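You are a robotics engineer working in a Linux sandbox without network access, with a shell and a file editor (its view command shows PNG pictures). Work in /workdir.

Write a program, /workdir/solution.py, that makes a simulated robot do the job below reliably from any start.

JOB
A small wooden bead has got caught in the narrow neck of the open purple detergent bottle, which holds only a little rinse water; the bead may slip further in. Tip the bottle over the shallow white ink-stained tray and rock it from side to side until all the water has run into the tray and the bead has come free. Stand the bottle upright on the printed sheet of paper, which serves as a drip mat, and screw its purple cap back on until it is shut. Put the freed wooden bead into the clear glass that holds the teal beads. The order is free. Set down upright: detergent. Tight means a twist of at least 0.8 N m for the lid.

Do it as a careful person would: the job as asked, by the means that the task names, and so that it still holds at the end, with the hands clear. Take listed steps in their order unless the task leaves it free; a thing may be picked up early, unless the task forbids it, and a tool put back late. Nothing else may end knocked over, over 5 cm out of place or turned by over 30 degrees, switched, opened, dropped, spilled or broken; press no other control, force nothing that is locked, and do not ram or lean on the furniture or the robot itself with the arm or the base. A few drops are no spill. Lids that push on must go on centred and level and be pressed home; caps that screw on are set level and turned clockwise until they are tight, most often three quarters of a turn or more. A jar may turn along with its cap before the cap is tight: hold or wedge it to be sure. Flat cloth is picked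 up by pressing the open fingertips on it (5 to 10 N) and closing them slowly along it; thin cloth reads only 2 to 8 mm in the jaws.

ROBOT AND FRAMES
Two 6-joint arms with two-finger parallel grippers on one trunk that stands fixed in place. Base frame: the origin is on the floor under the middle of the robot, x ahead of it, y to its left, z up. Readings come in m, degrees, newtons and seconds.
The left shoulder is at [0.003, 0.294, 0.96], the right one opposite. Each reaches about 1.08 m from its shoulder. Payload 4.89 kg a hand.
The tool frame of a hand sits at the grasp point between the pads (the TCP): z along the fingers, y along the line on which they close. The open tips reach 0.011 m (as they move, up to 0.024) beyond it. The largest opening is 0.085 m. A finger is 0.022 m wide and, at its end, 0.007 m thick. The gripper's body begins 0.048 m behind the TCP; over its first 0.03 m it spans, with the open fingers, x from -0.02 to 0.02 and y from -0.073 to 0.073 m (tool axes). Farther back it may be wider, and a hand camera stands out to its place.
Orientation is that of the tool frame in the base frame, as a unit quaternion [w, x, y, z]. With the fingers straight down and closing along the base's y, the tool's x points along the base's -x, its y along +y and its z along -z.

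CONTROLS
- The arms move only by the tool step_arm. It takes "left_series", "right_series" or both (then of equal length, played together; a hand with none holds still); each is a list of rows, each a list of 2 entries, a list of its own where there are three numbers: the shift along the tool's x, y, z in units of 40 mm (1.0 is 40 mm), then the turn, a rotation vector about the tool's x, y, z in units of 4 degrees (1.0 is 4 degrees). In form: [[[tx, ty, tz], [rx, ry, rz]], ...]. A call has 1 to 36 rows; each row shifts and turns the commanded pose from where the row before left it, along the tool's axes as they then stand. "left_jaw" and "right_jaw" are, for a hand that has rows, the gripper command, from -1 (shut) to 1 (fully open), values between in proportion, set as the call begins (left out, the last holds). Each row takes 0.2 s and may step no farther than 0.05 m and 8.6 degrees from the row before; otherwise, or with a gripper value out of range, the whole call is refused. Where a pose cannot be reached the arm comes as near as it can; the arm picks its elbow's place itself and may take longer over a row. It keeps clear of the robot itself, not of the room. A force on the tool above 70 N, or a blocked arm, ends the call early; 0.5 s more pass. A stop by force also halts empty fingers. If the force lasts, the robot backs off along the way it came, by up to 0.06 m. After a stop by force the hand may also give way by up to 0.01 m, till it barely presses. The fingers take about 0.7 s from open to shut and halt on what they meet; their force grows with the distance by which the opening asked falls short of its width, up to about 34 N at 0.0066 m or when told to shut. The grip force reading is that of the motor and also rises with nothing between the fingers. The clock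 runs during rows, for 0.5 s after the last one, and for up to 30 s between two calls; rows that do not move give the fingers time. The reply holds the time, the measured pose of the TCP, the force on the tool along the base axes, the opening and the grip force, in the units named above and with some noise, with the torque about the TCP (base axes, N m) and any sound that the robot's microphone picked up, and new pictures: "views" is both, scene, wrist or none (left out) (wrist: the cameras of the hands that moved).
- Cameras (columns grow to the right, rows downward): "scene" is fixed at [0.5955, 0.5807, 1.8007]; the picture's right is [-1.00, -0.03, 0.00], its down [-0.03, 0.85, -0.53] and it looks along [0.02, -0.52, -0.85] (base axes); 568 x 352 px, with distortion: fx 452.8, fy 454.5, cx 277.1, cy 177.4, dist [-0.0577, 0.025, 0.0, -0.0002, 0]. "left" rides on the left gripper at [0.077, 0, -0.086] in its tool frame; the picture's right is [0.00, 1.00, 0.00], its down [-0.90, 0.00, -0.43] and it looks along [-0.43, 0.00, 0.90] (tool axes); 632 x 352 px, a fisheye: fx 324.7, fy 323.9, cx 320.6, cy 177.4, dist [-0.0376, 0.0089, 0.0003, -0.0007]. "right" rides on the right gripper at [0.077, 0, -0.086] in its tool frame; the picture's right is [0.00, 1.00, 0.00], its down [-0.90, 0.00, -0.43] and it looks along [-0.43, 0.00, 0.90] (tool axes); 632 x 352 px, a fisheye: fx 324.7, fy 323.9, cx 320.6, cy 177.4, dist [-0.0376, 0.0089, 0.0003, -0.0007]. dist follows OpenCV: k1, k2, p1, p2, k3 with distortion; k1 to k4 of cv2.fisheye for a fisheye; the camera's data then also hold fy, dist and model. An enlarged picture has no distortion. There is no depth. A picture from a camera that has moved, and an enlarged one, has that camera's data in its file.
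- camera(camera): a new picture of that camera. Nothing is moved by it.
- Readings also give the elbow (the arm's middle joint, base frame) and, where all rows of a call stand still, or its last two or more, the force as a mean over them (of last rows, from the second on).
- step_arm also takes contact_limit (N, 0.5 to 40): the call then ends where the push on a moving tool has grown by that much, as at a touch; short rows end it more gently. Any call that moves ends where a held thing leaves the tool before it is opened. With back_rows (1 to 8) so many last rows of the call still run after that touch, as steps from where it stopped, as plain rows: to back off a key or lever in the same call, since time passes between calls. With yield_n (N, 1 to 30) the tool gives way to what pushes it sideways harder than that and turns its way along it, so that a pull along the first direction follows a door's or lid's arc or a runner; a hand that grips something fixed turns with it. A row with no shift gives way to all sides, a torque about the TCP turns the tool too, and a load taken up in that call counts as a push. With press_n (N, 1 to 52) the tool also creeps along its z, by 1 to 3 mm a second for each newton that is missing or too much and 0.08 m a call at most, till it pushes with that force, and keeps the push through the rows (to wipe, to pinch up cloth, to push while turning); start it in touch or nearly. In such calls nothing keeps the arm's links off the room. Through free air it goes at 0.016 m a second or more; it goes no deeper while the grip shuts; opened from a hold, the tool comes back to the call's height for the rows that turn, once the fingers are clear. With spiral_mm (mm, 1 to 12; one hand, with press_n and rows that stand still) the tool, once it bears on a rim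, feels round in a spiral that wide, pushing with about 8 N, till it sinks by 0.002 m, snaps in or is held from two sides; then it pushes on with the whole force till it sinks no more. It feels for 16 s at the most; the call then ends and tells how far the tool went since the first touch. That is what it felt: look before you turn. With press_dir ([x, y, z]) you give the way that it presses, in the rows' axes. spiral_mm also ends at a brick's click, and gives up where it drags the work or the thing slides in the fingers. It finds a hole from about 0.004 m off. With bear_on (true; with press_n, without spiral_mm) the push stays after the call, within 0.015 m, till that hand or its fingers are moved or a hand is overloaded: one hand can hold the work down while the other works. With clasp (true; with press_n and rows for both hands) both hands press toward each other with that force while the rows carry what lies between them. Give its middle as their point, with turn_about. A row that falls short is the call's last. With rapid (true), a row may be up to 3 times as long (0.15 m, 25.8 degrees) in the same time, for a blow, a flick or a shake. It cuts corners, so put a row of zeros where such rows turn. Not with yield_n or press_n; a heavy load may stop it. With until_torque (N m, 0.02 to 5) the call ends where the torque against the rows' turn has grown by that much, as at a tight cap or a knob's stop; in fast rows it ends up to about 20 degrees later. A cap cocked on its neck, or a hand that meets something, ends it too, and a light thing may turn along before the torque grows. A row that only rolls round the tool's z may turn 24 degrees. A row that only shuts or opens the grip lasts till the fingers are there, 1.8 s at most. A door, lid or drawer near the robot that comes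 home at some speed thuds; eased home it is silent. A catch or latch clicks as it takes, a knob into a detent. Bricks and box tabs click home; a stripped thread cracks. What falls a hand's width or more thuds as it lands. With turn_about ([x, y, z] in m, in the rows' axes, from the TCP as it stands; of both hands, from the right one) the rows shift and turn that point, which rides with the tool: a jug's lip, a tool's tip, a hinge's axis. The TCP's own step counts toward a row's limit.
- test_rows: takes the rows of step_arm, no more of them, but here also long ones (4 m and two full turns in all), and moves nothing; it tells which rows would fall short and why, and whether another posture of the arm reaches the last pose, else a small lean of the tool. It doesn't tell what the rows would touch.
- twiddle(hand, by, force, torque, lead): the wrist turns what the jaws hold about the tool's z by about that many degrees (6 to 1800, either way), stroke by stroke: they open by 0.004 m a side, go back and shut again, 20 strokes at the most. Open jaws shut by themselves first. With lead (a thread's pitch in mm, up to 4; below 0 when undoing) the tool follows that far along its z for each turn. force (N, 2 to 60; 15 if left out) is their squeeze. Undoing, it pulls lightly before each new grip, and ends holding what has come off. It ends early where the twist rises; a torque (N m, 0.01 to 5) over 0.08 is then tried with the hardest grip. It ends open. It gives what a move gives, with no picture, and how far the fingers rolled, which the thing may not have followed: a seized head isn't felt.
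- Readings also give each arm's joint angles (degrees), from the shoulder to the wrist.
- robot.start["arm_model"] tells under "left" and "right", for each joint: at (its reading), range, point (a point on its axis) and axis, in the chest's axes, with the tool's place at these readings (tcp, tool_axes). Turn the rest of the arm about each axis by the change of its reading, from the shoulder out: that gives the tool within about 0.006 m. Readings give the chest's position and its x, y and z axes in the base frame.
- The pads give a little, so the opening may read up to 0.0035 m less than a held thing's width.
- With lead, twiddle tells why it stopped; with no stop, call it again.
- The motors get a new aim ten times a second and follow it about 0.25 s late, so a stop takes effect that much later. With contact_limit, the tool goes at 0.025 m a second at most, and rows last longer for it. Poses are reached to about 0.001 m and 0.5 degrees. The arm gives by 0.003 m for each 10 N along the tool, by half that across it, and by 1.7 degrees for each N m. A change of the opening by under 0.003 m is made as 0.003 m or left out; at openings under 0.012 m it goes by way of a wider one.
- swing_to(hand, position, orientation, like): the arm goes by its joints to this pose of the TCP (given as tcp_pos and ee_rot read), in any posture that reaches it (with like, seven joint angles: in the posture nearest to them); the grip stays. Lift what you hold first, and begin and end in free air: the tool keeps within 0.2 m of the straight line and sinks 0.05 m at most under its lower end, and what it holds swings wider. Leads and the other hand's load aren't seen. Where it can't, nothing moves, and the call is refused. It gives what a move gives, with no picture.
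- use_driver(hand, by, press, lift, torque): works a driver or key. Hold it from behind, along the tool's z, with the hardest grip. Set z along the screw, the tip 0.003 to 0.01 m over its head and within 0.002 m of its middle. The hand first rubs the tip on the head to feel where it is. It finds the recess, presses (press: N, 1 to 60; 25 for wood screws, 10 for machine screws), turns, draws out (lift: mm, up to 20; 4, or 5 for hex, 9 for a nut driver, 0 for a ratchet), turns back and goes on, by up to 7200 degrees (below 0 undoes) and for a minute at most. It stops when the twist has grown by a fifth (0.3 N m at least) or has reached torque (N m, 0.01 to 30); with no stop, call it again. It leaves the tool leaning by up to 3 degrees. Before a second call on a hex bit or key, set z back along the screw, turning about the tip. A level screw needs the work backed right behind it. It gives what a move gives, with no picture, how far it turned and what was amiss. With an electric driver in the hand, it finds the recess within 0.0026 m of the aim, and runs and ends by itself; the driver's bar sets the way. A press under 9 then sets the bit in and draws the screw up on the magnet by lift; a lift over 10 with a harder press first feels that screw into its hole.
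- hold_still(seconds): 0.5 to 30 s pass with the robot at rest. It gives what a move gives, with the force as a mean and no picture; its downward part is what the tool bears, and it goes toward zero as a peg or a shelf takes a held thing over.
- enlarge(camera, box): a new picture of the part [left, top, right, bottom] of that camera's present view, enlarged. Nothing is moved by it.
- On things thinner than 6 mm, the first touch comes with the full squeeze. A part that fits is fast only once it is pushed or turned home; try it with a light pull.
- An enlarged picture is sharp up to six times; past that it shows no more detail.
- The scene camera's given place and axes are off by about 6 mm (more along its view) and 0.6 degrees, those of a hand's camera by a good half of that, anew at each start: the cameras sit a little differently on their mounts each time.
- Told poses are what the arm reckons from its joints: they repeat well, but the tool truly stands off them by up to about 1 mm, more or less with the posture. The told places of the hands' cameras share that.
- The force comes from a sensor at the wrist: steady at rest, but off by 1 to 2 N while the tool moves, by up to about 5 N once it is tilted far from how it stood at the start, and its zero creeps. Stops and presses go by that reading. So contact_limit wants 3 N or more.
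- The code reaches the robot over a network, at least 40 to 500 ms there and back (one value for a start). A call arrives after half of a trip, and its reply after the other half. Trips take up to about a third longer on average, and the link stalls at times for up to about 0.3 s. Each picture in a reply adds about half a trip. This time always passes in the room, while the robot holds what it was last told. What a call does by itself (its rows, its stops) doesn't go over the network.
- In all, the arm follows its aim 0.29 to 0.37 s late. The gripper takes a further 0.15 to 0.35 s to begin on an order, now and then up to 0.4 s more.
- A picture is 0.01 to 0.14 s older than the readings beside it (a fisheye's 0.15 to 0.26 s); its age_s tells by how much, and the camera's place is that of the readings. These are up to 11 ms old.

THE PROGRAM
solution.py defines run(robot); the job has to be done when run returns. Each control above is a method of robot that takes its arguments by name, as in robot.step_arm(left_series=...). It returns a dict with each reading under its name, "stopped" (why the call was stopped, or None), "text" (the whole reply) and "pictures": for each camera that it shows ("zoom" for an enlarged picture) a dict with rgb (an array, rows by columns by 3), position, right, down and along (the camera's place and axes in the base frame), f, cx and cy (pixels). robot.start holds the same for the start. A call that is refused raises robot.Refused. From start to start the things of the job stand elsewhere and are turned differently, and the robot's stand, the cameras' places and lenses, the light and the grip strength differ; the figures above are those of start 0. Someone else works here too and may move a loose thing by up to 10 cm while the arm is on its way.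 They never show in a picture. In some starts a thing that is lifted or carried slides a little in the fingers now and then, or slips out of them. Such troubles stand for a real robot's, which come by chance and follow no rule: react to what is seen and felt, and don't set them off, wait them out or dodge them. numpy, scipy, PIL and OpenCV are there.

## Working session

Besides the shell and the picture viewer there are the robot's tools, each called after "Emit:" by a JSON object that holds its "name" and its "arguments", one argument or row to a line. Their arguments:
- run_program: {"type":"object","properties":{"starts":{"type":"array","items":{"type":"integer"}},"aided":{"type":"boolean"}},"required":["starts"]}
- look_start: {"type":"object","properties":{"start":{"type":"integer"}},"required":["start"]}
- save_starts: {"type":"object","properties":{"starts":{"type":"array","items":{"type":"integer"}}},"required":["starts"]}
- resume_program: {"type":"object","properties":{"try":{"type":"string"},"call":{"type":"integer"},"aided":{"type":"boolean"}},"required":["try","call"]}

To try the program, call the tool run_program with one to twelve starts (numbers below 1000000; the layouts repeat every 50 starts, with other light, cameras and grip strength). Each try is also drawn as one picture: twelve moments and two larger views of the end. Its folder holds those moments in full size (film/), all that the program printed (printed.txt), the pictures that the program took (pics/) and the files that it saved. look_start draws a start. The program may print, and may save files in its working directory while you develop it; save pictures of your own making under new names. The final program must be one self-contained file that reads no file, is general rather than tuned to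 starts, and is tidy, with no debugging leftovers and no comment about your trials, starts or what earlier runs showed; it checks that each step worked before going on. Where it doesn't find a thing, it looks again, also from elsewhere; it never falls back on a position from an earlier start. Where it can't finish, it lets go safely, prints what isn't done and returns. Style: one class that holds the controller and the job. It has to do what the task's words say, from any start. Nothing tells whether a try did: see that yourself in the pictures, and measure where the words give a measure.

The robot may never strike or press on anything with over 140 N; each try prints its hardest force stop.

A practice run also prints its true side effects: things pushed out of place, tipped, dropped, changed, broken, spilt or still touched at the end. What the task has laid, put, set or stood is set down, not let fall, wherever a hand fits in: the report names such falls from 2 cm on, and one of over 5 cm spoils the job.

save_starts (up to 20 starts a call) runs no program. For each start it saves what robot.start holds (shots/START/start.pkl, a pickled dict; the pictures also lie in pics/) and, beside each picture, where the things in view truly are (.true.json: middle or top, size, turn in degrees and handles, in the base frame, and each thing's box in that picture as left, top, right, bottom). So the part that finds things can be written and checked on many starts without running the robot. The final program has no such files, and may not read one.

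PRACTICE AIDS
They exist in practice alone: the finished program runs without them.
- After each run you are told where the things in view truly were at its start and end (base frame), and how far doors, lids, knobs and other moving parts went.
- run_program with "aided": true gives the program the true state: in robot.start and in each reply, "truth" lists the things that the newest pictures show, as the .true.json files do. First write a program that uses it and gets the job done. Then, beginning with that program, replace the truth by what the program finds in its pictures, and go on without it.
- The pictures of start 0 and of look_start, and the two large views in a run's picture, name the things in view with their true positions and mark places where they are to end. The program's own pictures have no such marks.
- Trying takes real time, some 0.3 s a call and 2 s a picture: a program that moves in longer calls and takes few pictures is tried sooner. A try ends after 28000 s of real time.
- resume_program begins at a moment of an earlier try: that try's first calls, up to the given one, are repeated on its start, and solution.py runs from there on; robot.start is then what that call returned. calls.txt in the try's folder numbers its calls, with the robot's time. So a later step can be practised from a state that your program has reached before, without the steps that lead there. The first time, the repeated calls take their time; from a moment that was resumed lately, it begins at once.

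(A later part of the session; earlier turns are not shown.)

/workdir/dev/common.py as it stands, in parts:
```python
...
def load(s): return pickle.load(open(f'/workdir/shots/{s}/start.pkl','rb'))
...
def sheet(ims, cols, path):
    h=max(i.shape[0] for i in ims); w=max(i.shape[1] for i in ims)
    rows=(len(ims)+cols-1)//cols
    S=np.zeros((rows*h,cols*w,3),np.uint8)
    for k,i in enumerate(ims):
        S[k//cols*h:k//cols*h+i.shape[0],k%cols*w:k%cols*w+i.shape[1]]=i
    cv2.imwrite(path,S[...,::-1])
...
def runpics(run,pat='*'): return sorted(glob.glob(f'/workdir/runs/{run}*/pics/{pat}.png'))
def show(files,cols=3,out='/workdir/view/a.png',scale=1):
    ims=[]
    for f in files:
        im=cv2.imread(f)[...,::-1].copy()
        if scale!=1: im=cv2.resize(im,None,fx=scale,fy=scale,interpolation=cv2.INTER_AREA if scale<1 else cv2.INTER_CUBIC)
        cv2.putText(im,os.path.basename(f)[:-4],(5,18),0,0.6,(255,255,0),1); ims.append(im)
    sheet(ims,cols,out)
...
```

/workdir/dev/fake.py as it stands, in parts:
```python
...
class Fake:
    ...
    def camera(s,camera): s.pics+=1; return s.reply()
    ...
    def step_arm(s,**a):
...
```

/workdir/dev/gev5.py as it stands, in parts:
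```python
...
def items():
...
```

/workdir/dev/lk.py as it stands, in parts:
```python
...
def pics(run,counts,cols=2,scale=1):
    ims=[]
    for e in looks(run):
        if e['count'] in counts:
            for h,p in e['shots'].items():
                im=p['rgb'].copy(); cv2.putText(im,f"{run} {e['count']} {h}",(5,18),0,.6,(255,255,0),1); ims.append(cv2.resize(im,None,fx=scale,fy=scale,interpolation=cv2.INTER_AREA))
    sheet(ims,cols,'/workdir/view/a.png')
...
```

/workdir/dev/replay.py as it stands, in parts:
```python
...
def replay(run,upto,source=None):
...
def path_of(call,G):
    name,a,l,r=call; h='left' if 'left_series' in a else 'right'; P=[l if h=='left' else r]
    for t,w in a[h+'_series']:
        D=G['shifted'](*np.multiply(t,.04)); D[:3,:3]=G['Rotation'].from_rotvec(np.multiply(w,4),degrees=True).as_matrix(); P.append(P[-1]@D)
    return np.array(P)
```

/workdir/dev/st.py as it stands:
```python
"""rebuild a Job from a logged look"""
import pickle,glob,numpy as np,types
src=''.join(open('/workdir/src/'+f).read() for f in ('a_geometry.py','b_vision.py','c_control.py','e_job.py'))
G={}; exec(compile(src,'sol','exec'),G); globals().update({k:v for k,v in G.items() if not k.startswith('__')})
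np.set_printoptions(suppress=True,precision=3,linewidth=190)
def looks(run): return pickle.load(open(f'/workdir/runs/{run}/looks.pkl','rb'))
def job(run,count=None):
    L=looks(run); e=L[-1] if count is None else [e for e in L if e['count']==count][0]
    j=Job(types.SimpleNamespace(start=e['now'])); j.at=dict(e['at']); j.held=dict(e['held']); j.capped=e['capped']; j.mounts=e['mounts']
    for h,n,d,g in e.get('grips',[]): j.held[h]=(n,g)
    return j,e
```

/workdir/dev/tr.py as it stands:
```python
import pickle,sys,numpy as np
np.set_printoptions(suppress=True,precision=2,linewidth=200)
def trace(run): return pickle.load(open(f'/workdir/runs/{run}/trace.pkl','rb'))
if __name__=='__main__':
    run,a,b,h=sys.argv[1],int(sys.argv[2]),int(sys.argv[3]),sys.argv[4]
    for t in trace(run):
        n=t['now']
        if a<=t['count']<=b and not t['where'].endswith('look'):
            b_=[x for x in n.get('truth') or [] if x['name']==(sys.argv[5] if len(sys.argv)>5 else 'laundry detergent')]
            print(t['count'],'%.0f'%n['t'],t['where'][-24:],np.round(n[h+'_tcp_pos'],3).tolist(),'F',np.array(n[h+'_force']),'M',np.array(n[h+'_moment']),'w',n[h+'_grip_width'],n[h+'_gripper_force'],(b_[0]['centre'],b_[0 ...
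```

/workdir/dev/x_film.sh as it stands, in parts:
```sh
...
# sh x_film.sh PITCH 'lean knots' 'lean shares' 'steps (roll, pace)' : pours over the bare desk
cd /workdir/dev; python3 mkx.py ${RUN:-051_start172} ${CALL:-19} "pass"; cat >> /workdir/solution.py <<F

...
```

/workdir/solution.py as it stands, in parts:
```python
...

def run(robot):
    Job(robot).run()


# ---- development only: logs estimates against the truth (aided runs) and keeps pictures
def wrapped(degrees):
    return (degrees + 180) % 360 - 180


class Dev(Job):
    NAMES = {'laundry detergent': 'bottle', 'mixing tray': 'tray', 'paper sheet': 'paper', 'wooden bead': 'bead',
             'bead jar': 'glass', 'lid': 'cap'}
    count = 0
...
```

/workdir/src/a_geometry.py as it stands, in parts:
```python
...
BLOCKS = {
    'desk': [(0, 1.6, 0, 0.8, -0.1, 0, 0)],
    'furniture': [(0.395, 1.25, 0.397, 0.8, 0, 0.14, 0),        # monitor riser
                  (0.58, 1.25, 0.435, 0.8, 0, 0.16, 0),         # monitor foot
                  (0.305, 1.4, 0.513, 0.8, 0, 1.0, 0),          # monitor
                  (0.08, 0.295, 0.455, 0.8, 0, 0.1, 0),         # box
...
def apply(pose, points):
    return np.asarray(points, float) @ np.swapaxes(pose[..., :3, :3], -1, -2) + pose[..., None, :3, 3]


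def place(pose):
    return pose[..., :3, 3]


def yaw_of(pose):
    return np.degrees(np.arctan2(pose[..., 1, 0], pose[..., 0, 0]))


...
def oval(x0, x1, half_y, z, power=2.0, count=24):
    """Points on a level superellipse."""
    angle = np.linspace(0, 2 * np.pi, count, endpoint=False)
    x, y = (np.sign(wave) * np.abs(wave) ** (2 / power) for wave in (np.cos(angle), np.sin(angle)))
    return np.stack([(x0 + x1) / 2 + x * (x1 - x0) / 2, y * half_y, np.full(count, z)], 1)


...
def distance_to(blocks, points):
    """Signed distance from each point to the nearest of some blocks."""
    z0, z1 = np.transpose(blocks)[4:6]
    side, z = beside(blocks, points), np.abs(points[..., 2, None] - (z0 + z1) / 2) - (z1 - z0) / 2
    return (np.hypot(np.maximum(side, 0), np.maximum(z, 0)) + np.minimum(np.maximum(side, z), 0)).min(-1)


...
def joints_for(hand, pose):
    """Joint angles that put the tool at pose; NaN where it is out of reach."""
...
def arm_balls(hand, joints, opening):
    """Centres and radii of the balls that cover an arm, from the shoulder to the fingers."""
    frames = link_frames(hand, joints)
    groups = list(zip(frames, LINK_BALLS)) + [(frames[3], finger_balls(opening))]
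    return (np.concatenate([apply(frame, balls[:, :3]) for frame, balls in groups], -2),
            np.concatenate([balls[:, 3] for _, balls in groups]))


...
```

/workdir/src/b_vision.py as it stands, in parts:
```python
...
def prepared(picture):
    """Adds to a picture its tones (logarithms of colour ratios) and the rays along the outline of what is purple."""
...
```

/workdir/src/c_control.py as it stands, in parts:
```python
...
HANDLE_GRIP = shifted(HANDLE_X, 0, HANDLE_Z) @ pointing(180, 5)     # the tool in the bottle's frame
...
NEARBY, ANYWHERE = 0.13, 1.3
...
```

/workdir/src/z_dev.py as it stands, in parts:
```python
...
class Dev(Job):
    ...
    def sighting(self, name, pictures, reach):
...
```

View /workdir/runs/076_start187/film.png

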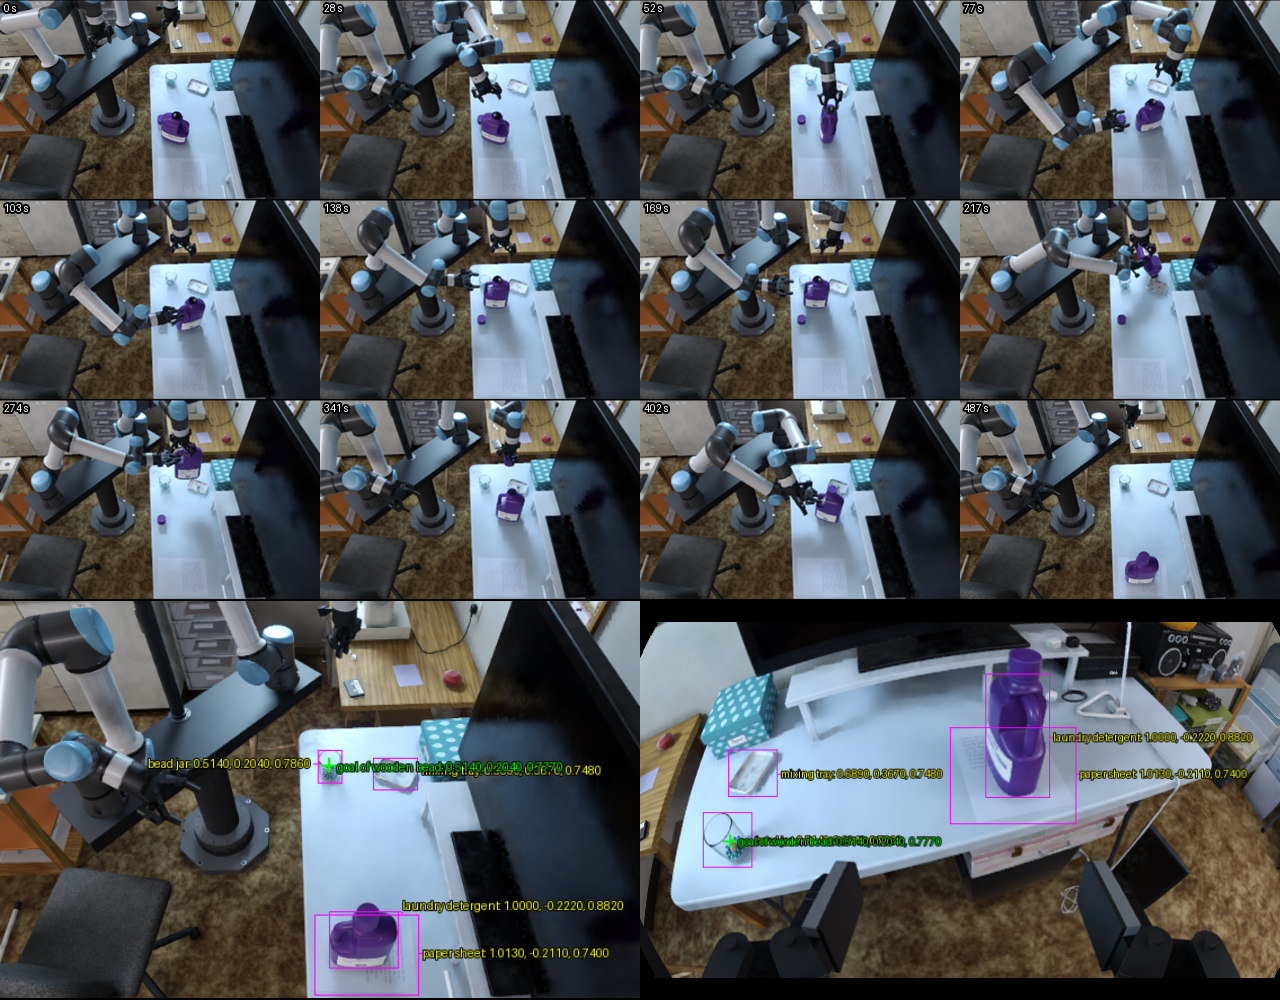

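```bash
cd /workdir/dev; python3 tr.py 076_start187 34 56 right | cut -c1-190; python3 - <<'E'
from st import *
from common import sheet
run='076_start187'
ims=[]
for e in looks(run):
    if 38<=e['count']<=56:
        for h,n,d,g in e.get('grips',[]):
            s=HANDLE_GRIP@np.linalg.inv(g)
            print(e['count'],h,'slide',(1000*place(s)).round(),Rotation.from_matrix(s[:3,:3]).as_rotvec(degrees=True).round())
        for h,p in e['shots'].items():
            im=p['rgb'].copy(); cv2.putText(im,f"{e['count']} {h}",(5,20),0,.7,(255,255,0),2); ims.append(cv2.resize(im,None,fx=.7,fy=.7))
        print(e['count'],{k:place(v).round(3) for k,v in e['at'].items() if k in('glass','tray','cap')})
sheet(ims,3,'/workdir/view/a.png')
E
```

```text
35 89 empty_bottle/lift_bottle [0.796, 0.013, 0.917] F [-1.3  3.9 -4.6] M [ 0.13 -0.24 -0.44] w 0.0241 33.2 
37 98 ttle/pour/view/go_to_any [0.796, 0.013, 0.917] F [-1.8  3.8 -3.8] M [ 0.04 -0.2  -0.51] w 0.0241 33.5 
38 102 ttle/pour/view/go_to_any [0.796, 0.013, 0.917] F [-1.7  3.8 -4.2] M [ 0.08 -0.22 -0.47] w 0.0241 32.9 
41 109 empty_bottle/pour [0.648, 0.234, 1.006] F [-2.6  2.2 -4.4] M [ 0.11 -0.34 -0.46] w 0.0245 30.7 
42 114 empty_bottle/pour [0.497, 0.398, 0.923] F [-2.   0.2 10.2] M [-0.06 -0.31 -0.48] w 0.029 20.9 
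45 117 empty_bottle/pour/tip [0.496, 0.399, 0.921] F [-1.4  0.5 15.7] M [-0.08 -0.39 -0.5 ] w 0.0283 20.6 
47 128 tand_bottle/carry_to_any [0.615, 0.162, 0.936] F [-3.8  2.7  1.6] M [ 0.09 -0.5  -0.68] w 0.0255 21.8 
49 130 ds/stand_bottle/set_down [0.61, 0.158, 0.941] F [-2.2  2.9 -4. ] M [ 0.1  -0.28 -0.5 ] w 0.0255 21.5 
50 132 ttle/set_down/touch_down [0.61, 0.158, 0.932] F [-2.8  2.9 -1.6] M [ 0.08 -0.35 -0.54] w 0.0255 21.7 
51 135 set_down/let_go/set_jaws [0.61, 0.157, 0.932] F [-3.3  3.2 -1.9] M [ 0.05 -0.32 -0.62] w 0.0851 0.1 
52 138 d_bottle/set_down/let_go [0.551, 0.092, 0.945] F [-3.   3.1 -1.7] M [ 0.05 -0.29 -0.6 ] w 0.0851 0.0 
53 143 nd_bottle/park/go_to_any [0.552, -0.349, 1.172] F [-3.2  1.6 -1.4] M [-0.08 -0.42 -0.35] w 0.0851 0.1 
54 148 ear_hands/park/go_to_any [0.552, -0.349, 1.172] F [-2.9  1.4 -1.6] M [-0.07 -0.44 -0.32] w 0.0851 0.0 
55 149 ear_hands/park/go_to_any [0.55, -0.35, 1.17] F [-3.1  1.5 -1.9] M [-0.04 -0.48 -0.32] w 0.0851 0.1 
56 152 le/search/view/go_to_any [0.55, -0.35, 1.17] F [-3.4  1.5 -2.1] M [-0.03 -0.51 -0.33] w 0.0851 0.0 
40 right slide [-1.  0.  3.] [-0.  1.  0.]
40 {'cap': array([ 0.686, -0.022,  0.74 ]), 'tray': array([0.687, 0.368, 0.74 ]), 'glass': array([0.526, 0.261, 0.74 ])}
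44 right slide [ 10.  29. -22.] [  3.   3. -16.]
44 {'cap': array([ 0.686, -0.022,  0.74 ]), 'tray': array([0.687, 0.368, 0.74 ]), 'glass': array([0.526, 0.261, 0.74 ])}
46 right slide [  7.  30. -20.] [  2.   4. -17.]
46 {'cap': array([ 0.686, -0.022,  0.74 ]), 'tray': array([0.687, 0.368, 0.74 ]), 'glass': array([0.526, 0.261, 0.74 ])}
48 right slide [ 18.  33. -23.] [  2.   3. -21.]
48 {'cap': array([ 0.686, -0.022,  0.74 ]), 'tray': array([0.687, 0.368, 0.74 ]), 'glass': array([0.526, 0.261, 0.74 ])}
```

View /workdir/view/a.png

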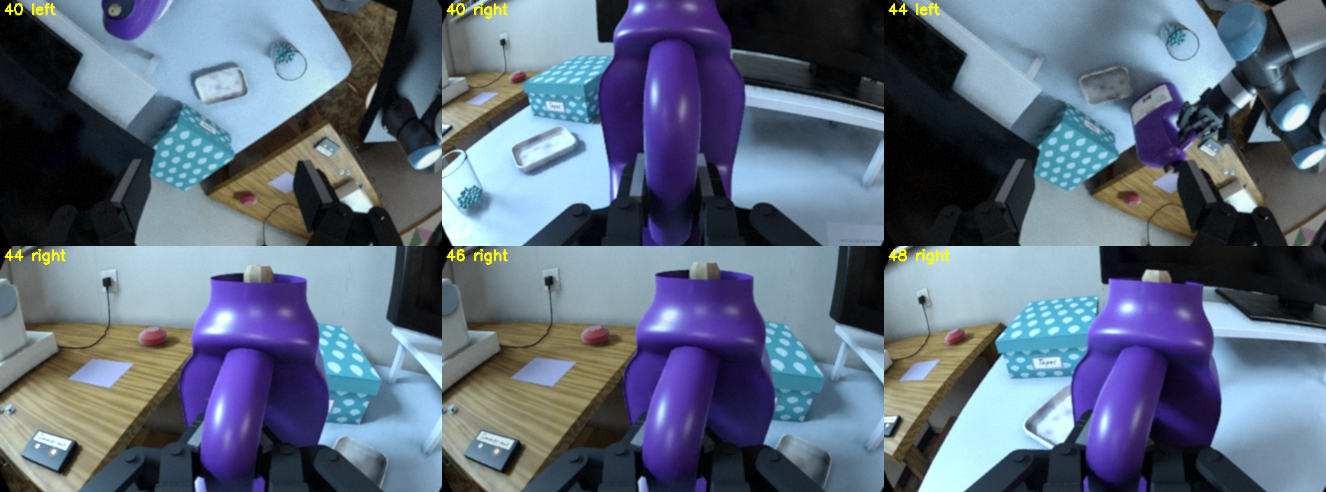

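```bash
cd /workdir/dev; cat replay.py sagx.py | head -90
```

```text
"""replay a logged run up to a call with that run's own solution.py"""
import pickle,sys,numpy as np,types
from common import load
def replay(run,upto,source=None):
    G={}; exec(compile(open(source or f'/workdir/runs/{run}/solution.py').read(),'sol','exec'),G)
    T=pickle.load(open(f'/workdir/runs/{run}/trace.pkl','rb')); L=pickle.load(open(f'/workdir/runs/{run}/looks.pkl','rb'))
    shots={}
    for e in L:
        for i,(h,p) in enumerate(e['shots'].items()): shots[e['count']-len(e['shots'])+1+i]={h:p}
    class Stop(BaseException): pass
    class R:
        class Refused(Exception): pass
        n=0; start=load(int(run.split('start')[1])%50); calls=[]
        def __getattr__(s,name):
            def f(**a):
                s.n+=1; s.calls.append((name,a,j.tool('left'),j.tool('right')))
                if s.n>=upto: raise Stop
                return dict(T[s.n-1]['now'],pictures=shots.get(s.n,{}))
            return f
    r=R(); j=G['Job'](r)
    try: j.run()
    except Stop: pass
    return j,r.calls,G
def path_of(call,G):
    name,a,l,r=call; h='left' if 'left_series' in a else 'right'; P=[l if h=='left' else r]
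    for t,w in a[h+'_series']:
        D=G['shifted'](*np.multiply(t,.04)); D[:3,:3]=G['Rotation'].from_rotvec(np.multiply(w,4),degrees=True).as_matrix(); P.append(P[-1]@D)
    return np.array(P)
"""how much of the bottle's carry paths would touch a thing if the bottle had sagged"""
from fake import *
dense=np.concatenate([oval(-.083,.083,.046,z,3.5,40) for z in (0,.02,.05)]+[oval(-.05,.05,.025,0,3.5,16)])
class C(Sim):
    def follow(s,hand,path,pace=1.0,**o):
        h=s.held[hand]
        if h and h[0]=='bottle' and len(path)==48:
            B=path@np.linalg.inv(h[1]); step=np.r_[0,np.linalg.norm(steps_of(B)[0],axis=1)]
            low=place(B)[:,2]-DESK_Z; row=[round(step.sum(),2),round(float((step*(low>.06)).sum()),2),round(float(low.max()),2)]
            for pitch,drop in ((9,.025),(22,.035)):
                S=B@(shifted(.07,0,.157-drop)@turned('y',-pitch)@shifted(-.07,0,-.157) if hand=='right' else shifted(z=-drop))
                P=apply(S,dense); P[...,2]+=np.maximum(DESK_Z-P[...,2].min(1),0)[:,None]
                hit=np.min([distance_to(BLOCKS[k],apply(np.linalg.inv(s.at[k]),P)).min(1) for k in ('tray','glass','cap') if k in s.at],0)<0.002
                row.append(round(float((step*hit).sum()),2))
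            import inspect
            s.rows.append(([f.function for f in inspect.stack(0) if f.function in('transfer','pour','stand_bottle','carry_to_paper')][0],row))
        return super().follow(hand,path,pace,**o)
out=[]
for n in range(int(sys.argv[1]),int(sys.argv[2])):
    j=C(Fake(n%40,np.random.default_rng(n) if n>=40 else None)); j.rows=[]; j.random=np.random.default_rng(n); j.move_bead=lambda:None; buf=io.StringIO(); t=time.time()
    with contextlib.redirect_stdout(buf): j.run()
    out.append((n,buf.getvalue(),j.rows,time.time()-t))
import pickle; pickle.dump(out,open(f'/tmp/sag{sys.argv[1]}.pkl','wb'))
```

```bash
cd /workdir/dev; export OMP_NUM_THREADS=1 OPENBLAS_NUM_THREADS=1; python3 - <<'E'
from replay import *
np.set_printoptions(suppress=True,precision=3,linewidth=190)
j,calls,G=replay('076_start187',47); globals().update({k:v for k,v in G.items() if not k.startswith('__')})
P=path_of(calls[-1],G)
L=pickle.load(open('/workdir/runs/076_start187/looks.pkl','rb'))
g48=[e for e in L if e['count']==48][0]['grips'][0][3]
print(calls[-1][0],len(P))
dense=np.concatenate([oval(-.083,.083,.046,z,3.5,40) for z in (0,.02,.05,.08,.1)])
for p in P[::2]:
    B=p@np.linalg.inv(j.held['right'][1]); B2=p@np.linalg.inv(g48)
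    c,r=arm_balls('right',joints_for('right',p),.024)
    d=distance_to(BLOCKS['glass'],apply(np.linalg.inv(j.at['glass']),c))-r
    print(place(p),place(B),'%.0f'%yaw_of(B),'bottle-glass %.3f %.3f'%tuple(distance_to(BLOCKS['glass'],apply(np.linalg.inv(j.at['glass'])@b,dense)).min() for b in (B,B2)),'arm %.3f ball %d'%(d.min(),d.argmin()))
print()
for k in (40,41):
  for p in path_of(calls[k],G)[::3]:
    B=p@np.linalg.inv(HANDLE_GRIP); B2=p@np.linalg.inv(j.held['right'][1])
    c,r=arm_balls('right',joints_for('right',p),.024)
    d=distance_to(BLOCKS['glass'],apply(np.linalg.inv(j.at['glass']),c))-r
    print(k+1,place(p),place(B),'%.0f'%yaw_of(B),'bottle-glass %.3f %.3f'%tuple(distance_to(BLOCKS['glass'],apply(np.linalg.inv(j.at['glass'])@b,dense)).min() for b in (B,B2)),'tray %.3f %.3f'%tuple(distance_to(BLOCKS['tray'],apply(np.linalg.inv(j.at['tray'])@b,dense)).min() for b in (B,B2)),'arm %.3f ball %d'%(d.min(),d.argmin()))
e=[e for e in L if e['count']==44][0]
print(j.sighting('glass',[prepared(e['shots']['left'])],NEARBY))
E
```

```text
Trouble in emptying the bottle into the tray: the bottle has slid in the fingers.
step_arm 31
[0.496 0.399 0.921] [0.554 0.436 0.744] -138 bottle-glass 0.059 0.052 arm 0.052 ball 24
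[0.498 0.4   0.926] [0.557 0.437 0.749] -138 bottle-glass 0.060 0.053 arm 0.056 ball 24
[0.505 0.403 0.938] [0.564 0.438 0.761] -141 bottle-glass 0.062 0.055 arm 0.066 ball 24
[0.518 0.404 0.957] [0.578 0.435 0.78 ] -144 bottle-glass 0.063 0.055 arm 0.080 ball 24
[0.537 0.397 0.978] [0.597 0.426 0.8  ] -146 bottle-glass 0.059 0.049 arm 0.094 ball 24
[0.559 0.378 0.994] [0.618 0.406 0.815] -146 bottle-glass 0.048 0.038 arm 0.104 ball 24
[0.582 0.349 1.002] [0.639 0.378 0.823] -145 bottle-glass 0.039 0.028 arm 0.113 ball 24
[0.602 0.316 1.003] [0.656 0.346 0.824] -143 bottle-glass 0.033 0.023 arm 0.115 ball 24
[0.618 0.28  0.999] [0.67  0.313 0.82 ] -141 bottle-glass 0.029 0.022 arm 0.115 ball 24
[0.63  0.244 0.991] [0.68  0.278 0.811] -139 bottle-glass 0.036 0.032 arm 0.122 ball 24
[0.637 0.211 0.98 ] [0.685 0.245 0.799] -138 bottle-glass 0.049 0.048 arm 0.132 ball 24
[0.636 0.183 0.965] [0.684 0.215 0.784] -140 bottle-glass 0.060 0.060 arm 0.135 ball 30
[0.627 0.166 0.952] [0.676 0.195 0.77 ] -144 bottle-glass 0.063 0.063 arm 0.127 ball 30
[0.619 0.162 0.945] [0.669 0.188 0.763] -148 bottle-glass 0.060 0.060 arm 0.120 ball 30
[0.615 0.162 0.942] [0.665 0.185 0.76 ] -150 bottle-glass 0.057 0.058 arm 0.117 ball 30
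[0.615 0.162 0.942] [0.664 0.185 0.76 ] -150 bottle-glass 0.057 0.058 arm 0.116 ball 30

41 [0.796 0.013 0.917] [0.829 0.075 0.76 ] -118 bottle-glass 0.270 0.291 tray 0.196 0.237 arm 0.292 ball 30
41 [0.792 0.025 0.924] [0.828 0.085 0.767] -121 bottle-glass 0.263 0.281 tray 0.188 0.230 arm 0.280 ball 30
41 [0.777 0.055 0.939] [0.818 0.112 0.782] -126 bottle-glass 0.240 0.254 tray 0.166 0.207 arm 0.249 ball 30
41 [0.753 0.096 0.959] [0.798 0.149 0.801] -131 bottle-glass 0.200 0.212 tray 0.133 0.171 arm 0.213 ball 30
41 [0.722 0.141 0.977] [0.771 0.191 0.82 ] -134 bottle-glass 0.153 0.165 tray 0.101 0.130 arm 0.181 ball 30
41 [0.691 0.183 0.992] [0.741 0.23  0.835] -136 bottle-glass 0.109 0.120 tray 0.085 0.098 arm 0.157 ball 24
41 [0.665 0.215 1.001] [0.716 0.262 0.844] -137 bottle-glass 0.077 0.086 tray 0.088 0.080 arm 0.137 ball 24
41 [0.65  0.233 1.006] [0.702 0.279 0.848] -138 bottle-glass 0.061 0.069 tray 0.092 0.075 arm 0.129 ball 24
42 [0.648 0.234 1.006] [0.699 0.281 0.848] -137 bottle-glass 0.059 0.066 tray 0.092 0.074 arm 0.129 ball 24
42 [0.64  0.245 1.008] [0.692 0.291 0.851] -138 bottle-glass 0.052 0.058 tray 0.095 0.073 arm 0.126 ball 24
42 [0.616 0.273 1.013] [0.667 0.319 0.856] -137 bottle-glass 0.038 0.036 tray 0.099 0.075 arm 0.122 ball 24
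42 [0.582 0.311 1.015] [0.632 0.358 0.857] -136 bottle-glass 0.033 0.019 tray 0.101 0.079 arm 0.123 ball 24
42 [0.543 0.352 1.007] [0.591 0.401 0.849] -134 bottle-glass 0.036 0.019 tray 0.093 0.076 arm 0.116 ball 24
42 [0.511 0.386 0.981] [0.554 0.439 0.823] -129 bottle-glass 0.058 0.044 tray 0.072 0.051 arm 0.099 ball 24
42 [0.497 0.398 0.942] [0.536 0.455 0.785] -123 bottle-glass 0.073 0.058 tray 0.058 0.022 arm 0.071 ball 24
42 [0.496 0.399 0.92 ] [0.532 0.458 0.762] -120 bottle-glass 0.075 0.059 tray 0.056 0.025 arm 0.051 ball 24
(array([[1.   , 0.   , 0.   , 0.518],
       [0.   , 1.   , 0.   , 0.203],
       [0.   , 0.   , 1.   , 0.74 ],
       [0.   , 0.   , 0.   , 1.   ]]), np.float32(0.75146675))
```

```bash
cd /workdir/dev; export OMP_NUM_THREADS=1 OPENBLAS_NUM_THREADS=1; python3 - <<'E'
from replay import *
j,calls,G=replay('076_start187',43)
rows=calls[41][1]['right_series']
open('/workdir/solution.py','w').write(f'''
def run(robot):
    rows={rows}
    def show(k):
        r=robot.camera(camera='left')
        print(k,[(t['name'][:7],t['centre'],t.get('tilt'),t.get('yaw')) for t in r.get('truth') or [] if t['name'] in ('laundry detergent','bead jar')])
    show(0)
    for k in range(0,len(rows),3):
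        r=robot.step_arm(right_series=rows[k:k+3])
        print(r['right_tcp_pos'],r['right_force'],r['right_grip_width'],end=' ')
        show(k+3)
''')
print(len(rows))
E
cd ..; grep -h "MOVED bottle" runs/04[0-6]_*/dev.txt runs/05[12]_*/dev.txt | grep -v None | cut -c1-120 | awk '{$1="";$2="";$3="";print}' | head -70
```

```text
23
   bottle right [-17. -2. -15.] tilt 0 empty_bottle/lift_bottle/hover
   bottle right [-4. 10. -6.] tilt 70 empty_bottle/pour/tip
   bottle right [-5. -1. -1.] tilt 3 empty_bottle/lift_bottle/hover
   bottle right [-45. 8. -14.] tilt 20 empty_bottle/pour
   bottle right [-6. 1. -2.] tilt 71 empty_bottle/pour/tip
   bottle right [ 0. 5. -1.] tilt 112 empty_bottle/pour
   bottle right [-14. 1. -3.] tilt 8 stand_on_paper/lift_bottle/hover
   bottle right [-6. -0. -2.] tilt 5 and_on_paper/carry_to_paper/carry_to_any
   bottle right [-5. -0. -1.] tilt 4 empty_bottle/pour
   bottle right [ 5. -4. 0.] tilt 159 empty_bottle/pour
   bottle right [ 31. -41. 78.] tilt 90 empty_bottle/pour/tip
   bottle right [-0. 5. -1.] tilt 0 cap_bottle/let_go/set_jaws
   bottle right [-11. 0. -3.] tilt 9 empty_bottle/pour
   bottle right [ -74. -116. 14.] tilt 90 empty_bottle/pour/tip
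   bottle right [ 3. 6. -1.] tilt 111 empty_bottle/pour
   bottle right [-5. 3. -2.] tilt 4 and_on_paper/carry_to_paper/carry_to_any
   bottle right [-5. 3. -1.] tilt 89 empty_bottle/pour/tip
   bottle right [6. 7. 1.] tilt 160 empty_bottle/pour
   bottle right [ 4. -4. -0.] tilt 8 empty_bottle/pour/tip
   bottle right [-6. 0. -1.] tilt 6 stand_on_paper/lift_bottle/hover
   bottle right [-11. -2. -4.] tilt 9 and_on_paper/carry_to_paper/carry_to_any
   bottle right [ 3. 4. -0.] tilt 161 empty_bottle/pour
   bottle left [19. 14. 37.] tilt 2 _bottle/take_handle/turn_bottle/transfer
   bottle left [ 3. 9. -6.] tilt 2 clear_hands/clear_hands/set_down/hover
   bottle right [-6. 4. -1.] tilt 72 empty_bottle/pour/tip
   bottle right [1. 6. 1.] tilt 162 empty_bottle/pour/tip
   bottle right [ 3. -7. -0.] tilt 3 empty_bottle/pour/tip
   bottle left [4. 0. 5.] tilt 0 ndle/turn_bottle/transfer/set_down/hover
   bottle right [ 5. 1. -1.] tilt 104 empty_bottle/pour/tip
   bottle right [-5. 1. -1.] tilt 7 empty_bottle/pour
   bottle right [ 3. -7. 1.] tilt 160 empty_bottle/pour
   bottle right [-9. -6. -4.] tilt 1 empty_bottle/pour/tip
   bottle right [-7. 0. -3.] tilt 5 empty_bottle/stand_bottle/set_down/hover
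   bottle right [-9. -0. -2.] tilt 8 and_on_paper/carry_to_paper/carry_to_any
   bottle right [-19. 0. -12.] tilt 2 stand_on_paper/lift_bottle/hover
   bottle right [-12. 0. -13.] tilt 9 stand_on_paper/lift_bottle/hover
   bottle right [ 6. -0. 4.] tilt 2 stand_on_paper/set_down/touch_down
   bottle right [3. 5. 0.] tilt 82 empty_bottle/pour/tip
   bottle right [-5. 1. -2.] tilt 4 per/carry_to_any/make_way/view/go_to_any
   bottle right [ 4. -4. -0.] tilt 7 empty_bottle/pour/tip
   bottle right [-35. -3. -4.] tilt 16 and_on_paper/carry_to_paper/carry_to_any
   bottle right [14. -4. 9.] tilt 1 stand_on_paper/set_down/hover
   bottle right [ 1. -5. -1.] tilt 1 cap_bottle/turn_cap/turn_cap
   bottle right [3. 5. 1.] tilt 103 empty_bottle/pour
   bottle right [-36. 7. -7.] tilt 18 empty_bottle/pour
   bottle right [-4. 0. -3.] tilt 0 /clear_hands/stand_bottle/set_down/hover
   bottle right [-1. 6. -1.] tilt 83 empty_bottle/pour/tip
   bottle right [-42. 7. -13.] tilt 17 empty_bottle/pour
   bottle right [-9. -0. -2.] tilt 8 and_on_paper/carry_to_paper/carry_to_any
   bottle right [-11. -0. -3.] tilt 9 empty_bottle/pour
   bottle right [-0. 5. -2.] tilt 0 and_on_paper/carry_to_paper/carry_to_any
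   bottle right [ 6. -4. 0.] tilt 158 empty_bottle/pour
   bottle right [ 46. -83. 88.] tilt 90 empty_bottle/pour
   bottle right [ -3. -11. -14.] tilt 90 empty_bottle/pour
   bottle right [ 6. -2. -1.] tilt 157 empty_bottle/pour
   bottle right [-3. -7. -1.] tilt 6 empty_bottle/pour/tip
   bottle right [-7. 0. -2.] tilt 3 empty_bottle/stand_bottle/carry_to_any
   bottle right [-5. 3. -1.] tilt 5 and_on_paper/carry_to_paper/carry_to_any
   bottle right [-15. -0. -10.] tilt 0 empty_bottle/lift_bottle/hover
   bottle right [-4. 5. -2.] tilt 2 empty_bottle/pour/tip
   bottle right [ 0. -5. -1.] tilt 1 cap_bottle/turn_cap/turn_cap
   bottle right [-23. 1. -14.] tilt 2 stand_on_paper/lift_bottle/hover
   bottle left [3. 1. 8.] tilt 1 _bottle/take_handle/turn_bottle/transfer
   bottle right [-153. -20. -57.] tilt 89 empty_bottle/pour
   bottle right [ 2. -5. 0.] tilt 113 empty_bottle/pour
   bottle right [-44. 11. -8.] tilt 18 empty_bottle/pour
   bottle right [-6. 1. -1.] tilt 4 empty_bottle/pour
   bottle right [ 4. 7. -0.] tilt 110 empty_bottle/pour
   bottle right [-7. 3. -3.] tilt 2 empty_bottle/pour/tip
   bottle right [-9. -1. -4.] tilt 7 empty_bottle/stand_bottle/carry_to_any
```

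Emit:
{"name": "resume_program", "arguments": {
  "try": "076_start187",
  "call": 41,
  "aided": true
}}

```text
start 187: the program ran to its end; ended at 122 s after 17 calls; force stops 0; side effects: bead jar was pushed out of place; detergent is still touched; picture: runs/077_start187/film.png
truly, at the start (base frame, m): laundry detergent middle [0.82, -0.053, 0.881], turned 23.0 degrees; mixing tray middle [0.689, 0.367, 0.748], turned -163.0 degrees; paper sheet middle [1.011, -0.212, 0.74], its own corners [[0.835, -0.222, 0.74], [0.977, -0.385, 0.74], [1.187, -0.202, 0.74], [1.046, -0.039, 0.74]], 100% lying open; wooden bead middle [0.81, -0.057, 0.99], turned -67.0 degrees; bead jar middle [0.525, 0.26, 0.786], turned 104.0 degrees
truly, at the end (base frame, m): laundry detergent middle [0.537, 0.429, 0.883], turned -135.0 degrees; mixing tray middle [0.689, 0.367, 0.748], turned -163.0 degrees; paper sheet middle [1.011, -0.212, 0.74], its own corners [[0.835, -0.222, 0.74], [0.977, -0.385, 0.74], [1.187, -0.202, 0.74], [1.046, -0.039, 0.74]], 100% lying open; wooden bead middle [0.537, 0.445, 0.991], turned 64.0 degrees; bead jar middle [0.473, 0.216, 0.786], turned 152.0 degrees; cassette tape middle [0.297, 0.608, 0.765], turned -33.0 degrees; keepsake box lid middle [0.82, 0.594, 0.828], turned -42.0 degrees; keepsake box middle [0.82, 0.594, 0.79], turned -42.0 degrees
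0 [('laundry', [0.682, 0.26, 0.947], 13, -140.0), ('bead ja', [0.525, 0.26, 0.786], 0, 104.0)]
[0.6405, 0.2439, 1.0082] [-2.2, 2.7, -4.4] 0.0245 3 [('laundry', [0.675, 0.27, 0.95], 13, -140.0), ('bead ja', [0.525, 0.26, 0.786], 0, 104.0)]
[0.6162, 0.272, 1.013] [-2.0, 1.9, -2.1] 0.0245 6 [('laundry', [0.651, 0.298, 0.955], 12, -140.0), ('bead ja', [0.523, 0.261, 0.786], 0, 107.0)]
[0.5828, 0.3109, 1.0157] [-0.5, 1.5, 1.4] 0.0245 9 [('laundry', [0.617, 0.337, 0.958], 13, -139.0), ('bead ja', [0.51, 0.266, 0.786], 0, 120.0)]
[0.5443, 0.3531, 1.0131] [1.5, 4.4, 9.3] 0.0248 12 [('laundry', [0.579, 0.379, 0.955], 13, -138.0), ('bead ja', [0.509, 0.266, 0.786], 0, 121.0)]
[0.5103, 0.3849, 0.9798] [-2.7, 3.1, -3.8] 0.0273 15 [('laundry', [0.539, 0.4, 0.917], 26, -135.0), ('bead ja', [0.473, 0.216, 0.786], 0, 152.0)]
[0.4976, 0.3978, 0.942] [-1.8, 3.3, -1.8] 0.0273 18 [('laundry', [0.535, 0.423, 0.891], 12, -136.0), ('bead ja', [0.473, 0.216, 0.786], 0, 152.0)]
[0.497, 0.398, 0.9227] [-2.3, 2.4, 5.2] 0.029 21 [('laundry', [0.536, 0.429, 0.883], 3, -135.0), ('bead ja', [0.473, 0.216, 0.786], 0, 152.0)]
[0.4973, 0.3983, 0.9226] [-2.8, 0.8, 9.5] 0.029 24 [('laundry', [0.537, 0.429, 0.883], 3, -135.0), ('bead ja', [0.473, 0.216, 0.786], 0, 152.0)]
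```

```bash
cd /workdir; ls src dev; wc -l src/*
```

```text
dev:
aided_full.py
backup
bz.py
cache.pkl
cache.py
capfit.py
capfit2.py
capfit3.py
capfit4.py
capfit5.py
capfit6.py
capfit7.py
common.py
cx.py
cy.py
d1.py
d10.py
d11.py
d2.py
d3.py
d4.py
d5.py
d6.py
d7.py
d8.py
d9.py
data.py
dbg.py
dk.py
e1.py
e10.py
e11.py
e2.py
e3.py
e4.py
e5.py
e6.py
e7.py
e8.py
e9.py
eb.py
ed.py
ep.py
ep2.py
ep3.py
ep4.py
ep5.py
ev1.py
ev10.py
ev11.py
ev12.py
ev13.py
ev14.py
ev15.py
ev16.py
ev2.py
ev3.py
ev4.py
ev5.py
ev6.py
ev7.py
ev8.py
ev9.py
expo.py
fake.py
fall.py
fitmodel.py
fitmodel2.py
fk.sh
furn.py
g1.py
g10.py
g101.py
g2.py
g3.py
g4.py
g5.py
g6.py
g7.py
g8.py
g9.py
gev.py
gev2.py
gev3.py
gev4.py
gev5.py
grips.pkl
gset.pkl
gset.py
lean.py
lib.py
lie.py
lie2.py
lk.py
mkb.sh
mkset.py
mkx.py
model.pkl
mouth.py
ov.py
p1.py
p2.py
p3.py
p4.py
p5.py
paper.pkl
pinches.py
prof.py
rep.sh
rep2.sh
replay.py
rolls.py
s1.py
sagx.py
sagx.sh
smoke.py
src_aided_backup
st.py
stress.py
sub.py
t1.py
t2.py
t3.py
tr.py
tri.py
two.sh
v1.py
v2.py
v3.py
v4.py
v5.py
v6.py
v7.py
v8.py
v9.py
vis.py
x1.py
x_cap.py
x_fall.py
x_film.sh
x_grip.py
x_rest.py
x_rest2.py
x_rest3.py
x_views.sh

src:
a_geometry.py
b_vision.py
c_control.py
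dev.sh
drop.sh
e_job.py
final.sh
z_dev.py
zz_drop.py
  244 src/a_geometry.py
  284 src/b_vision.py
  403 src/c_control.py
    1 src/dev.sh
    2 src/drop.sh
  681 src/e_job.py
    1 src/final.sh
  130 src/z_dev.py
   37 src/zz_drop.py
 1783 total
```

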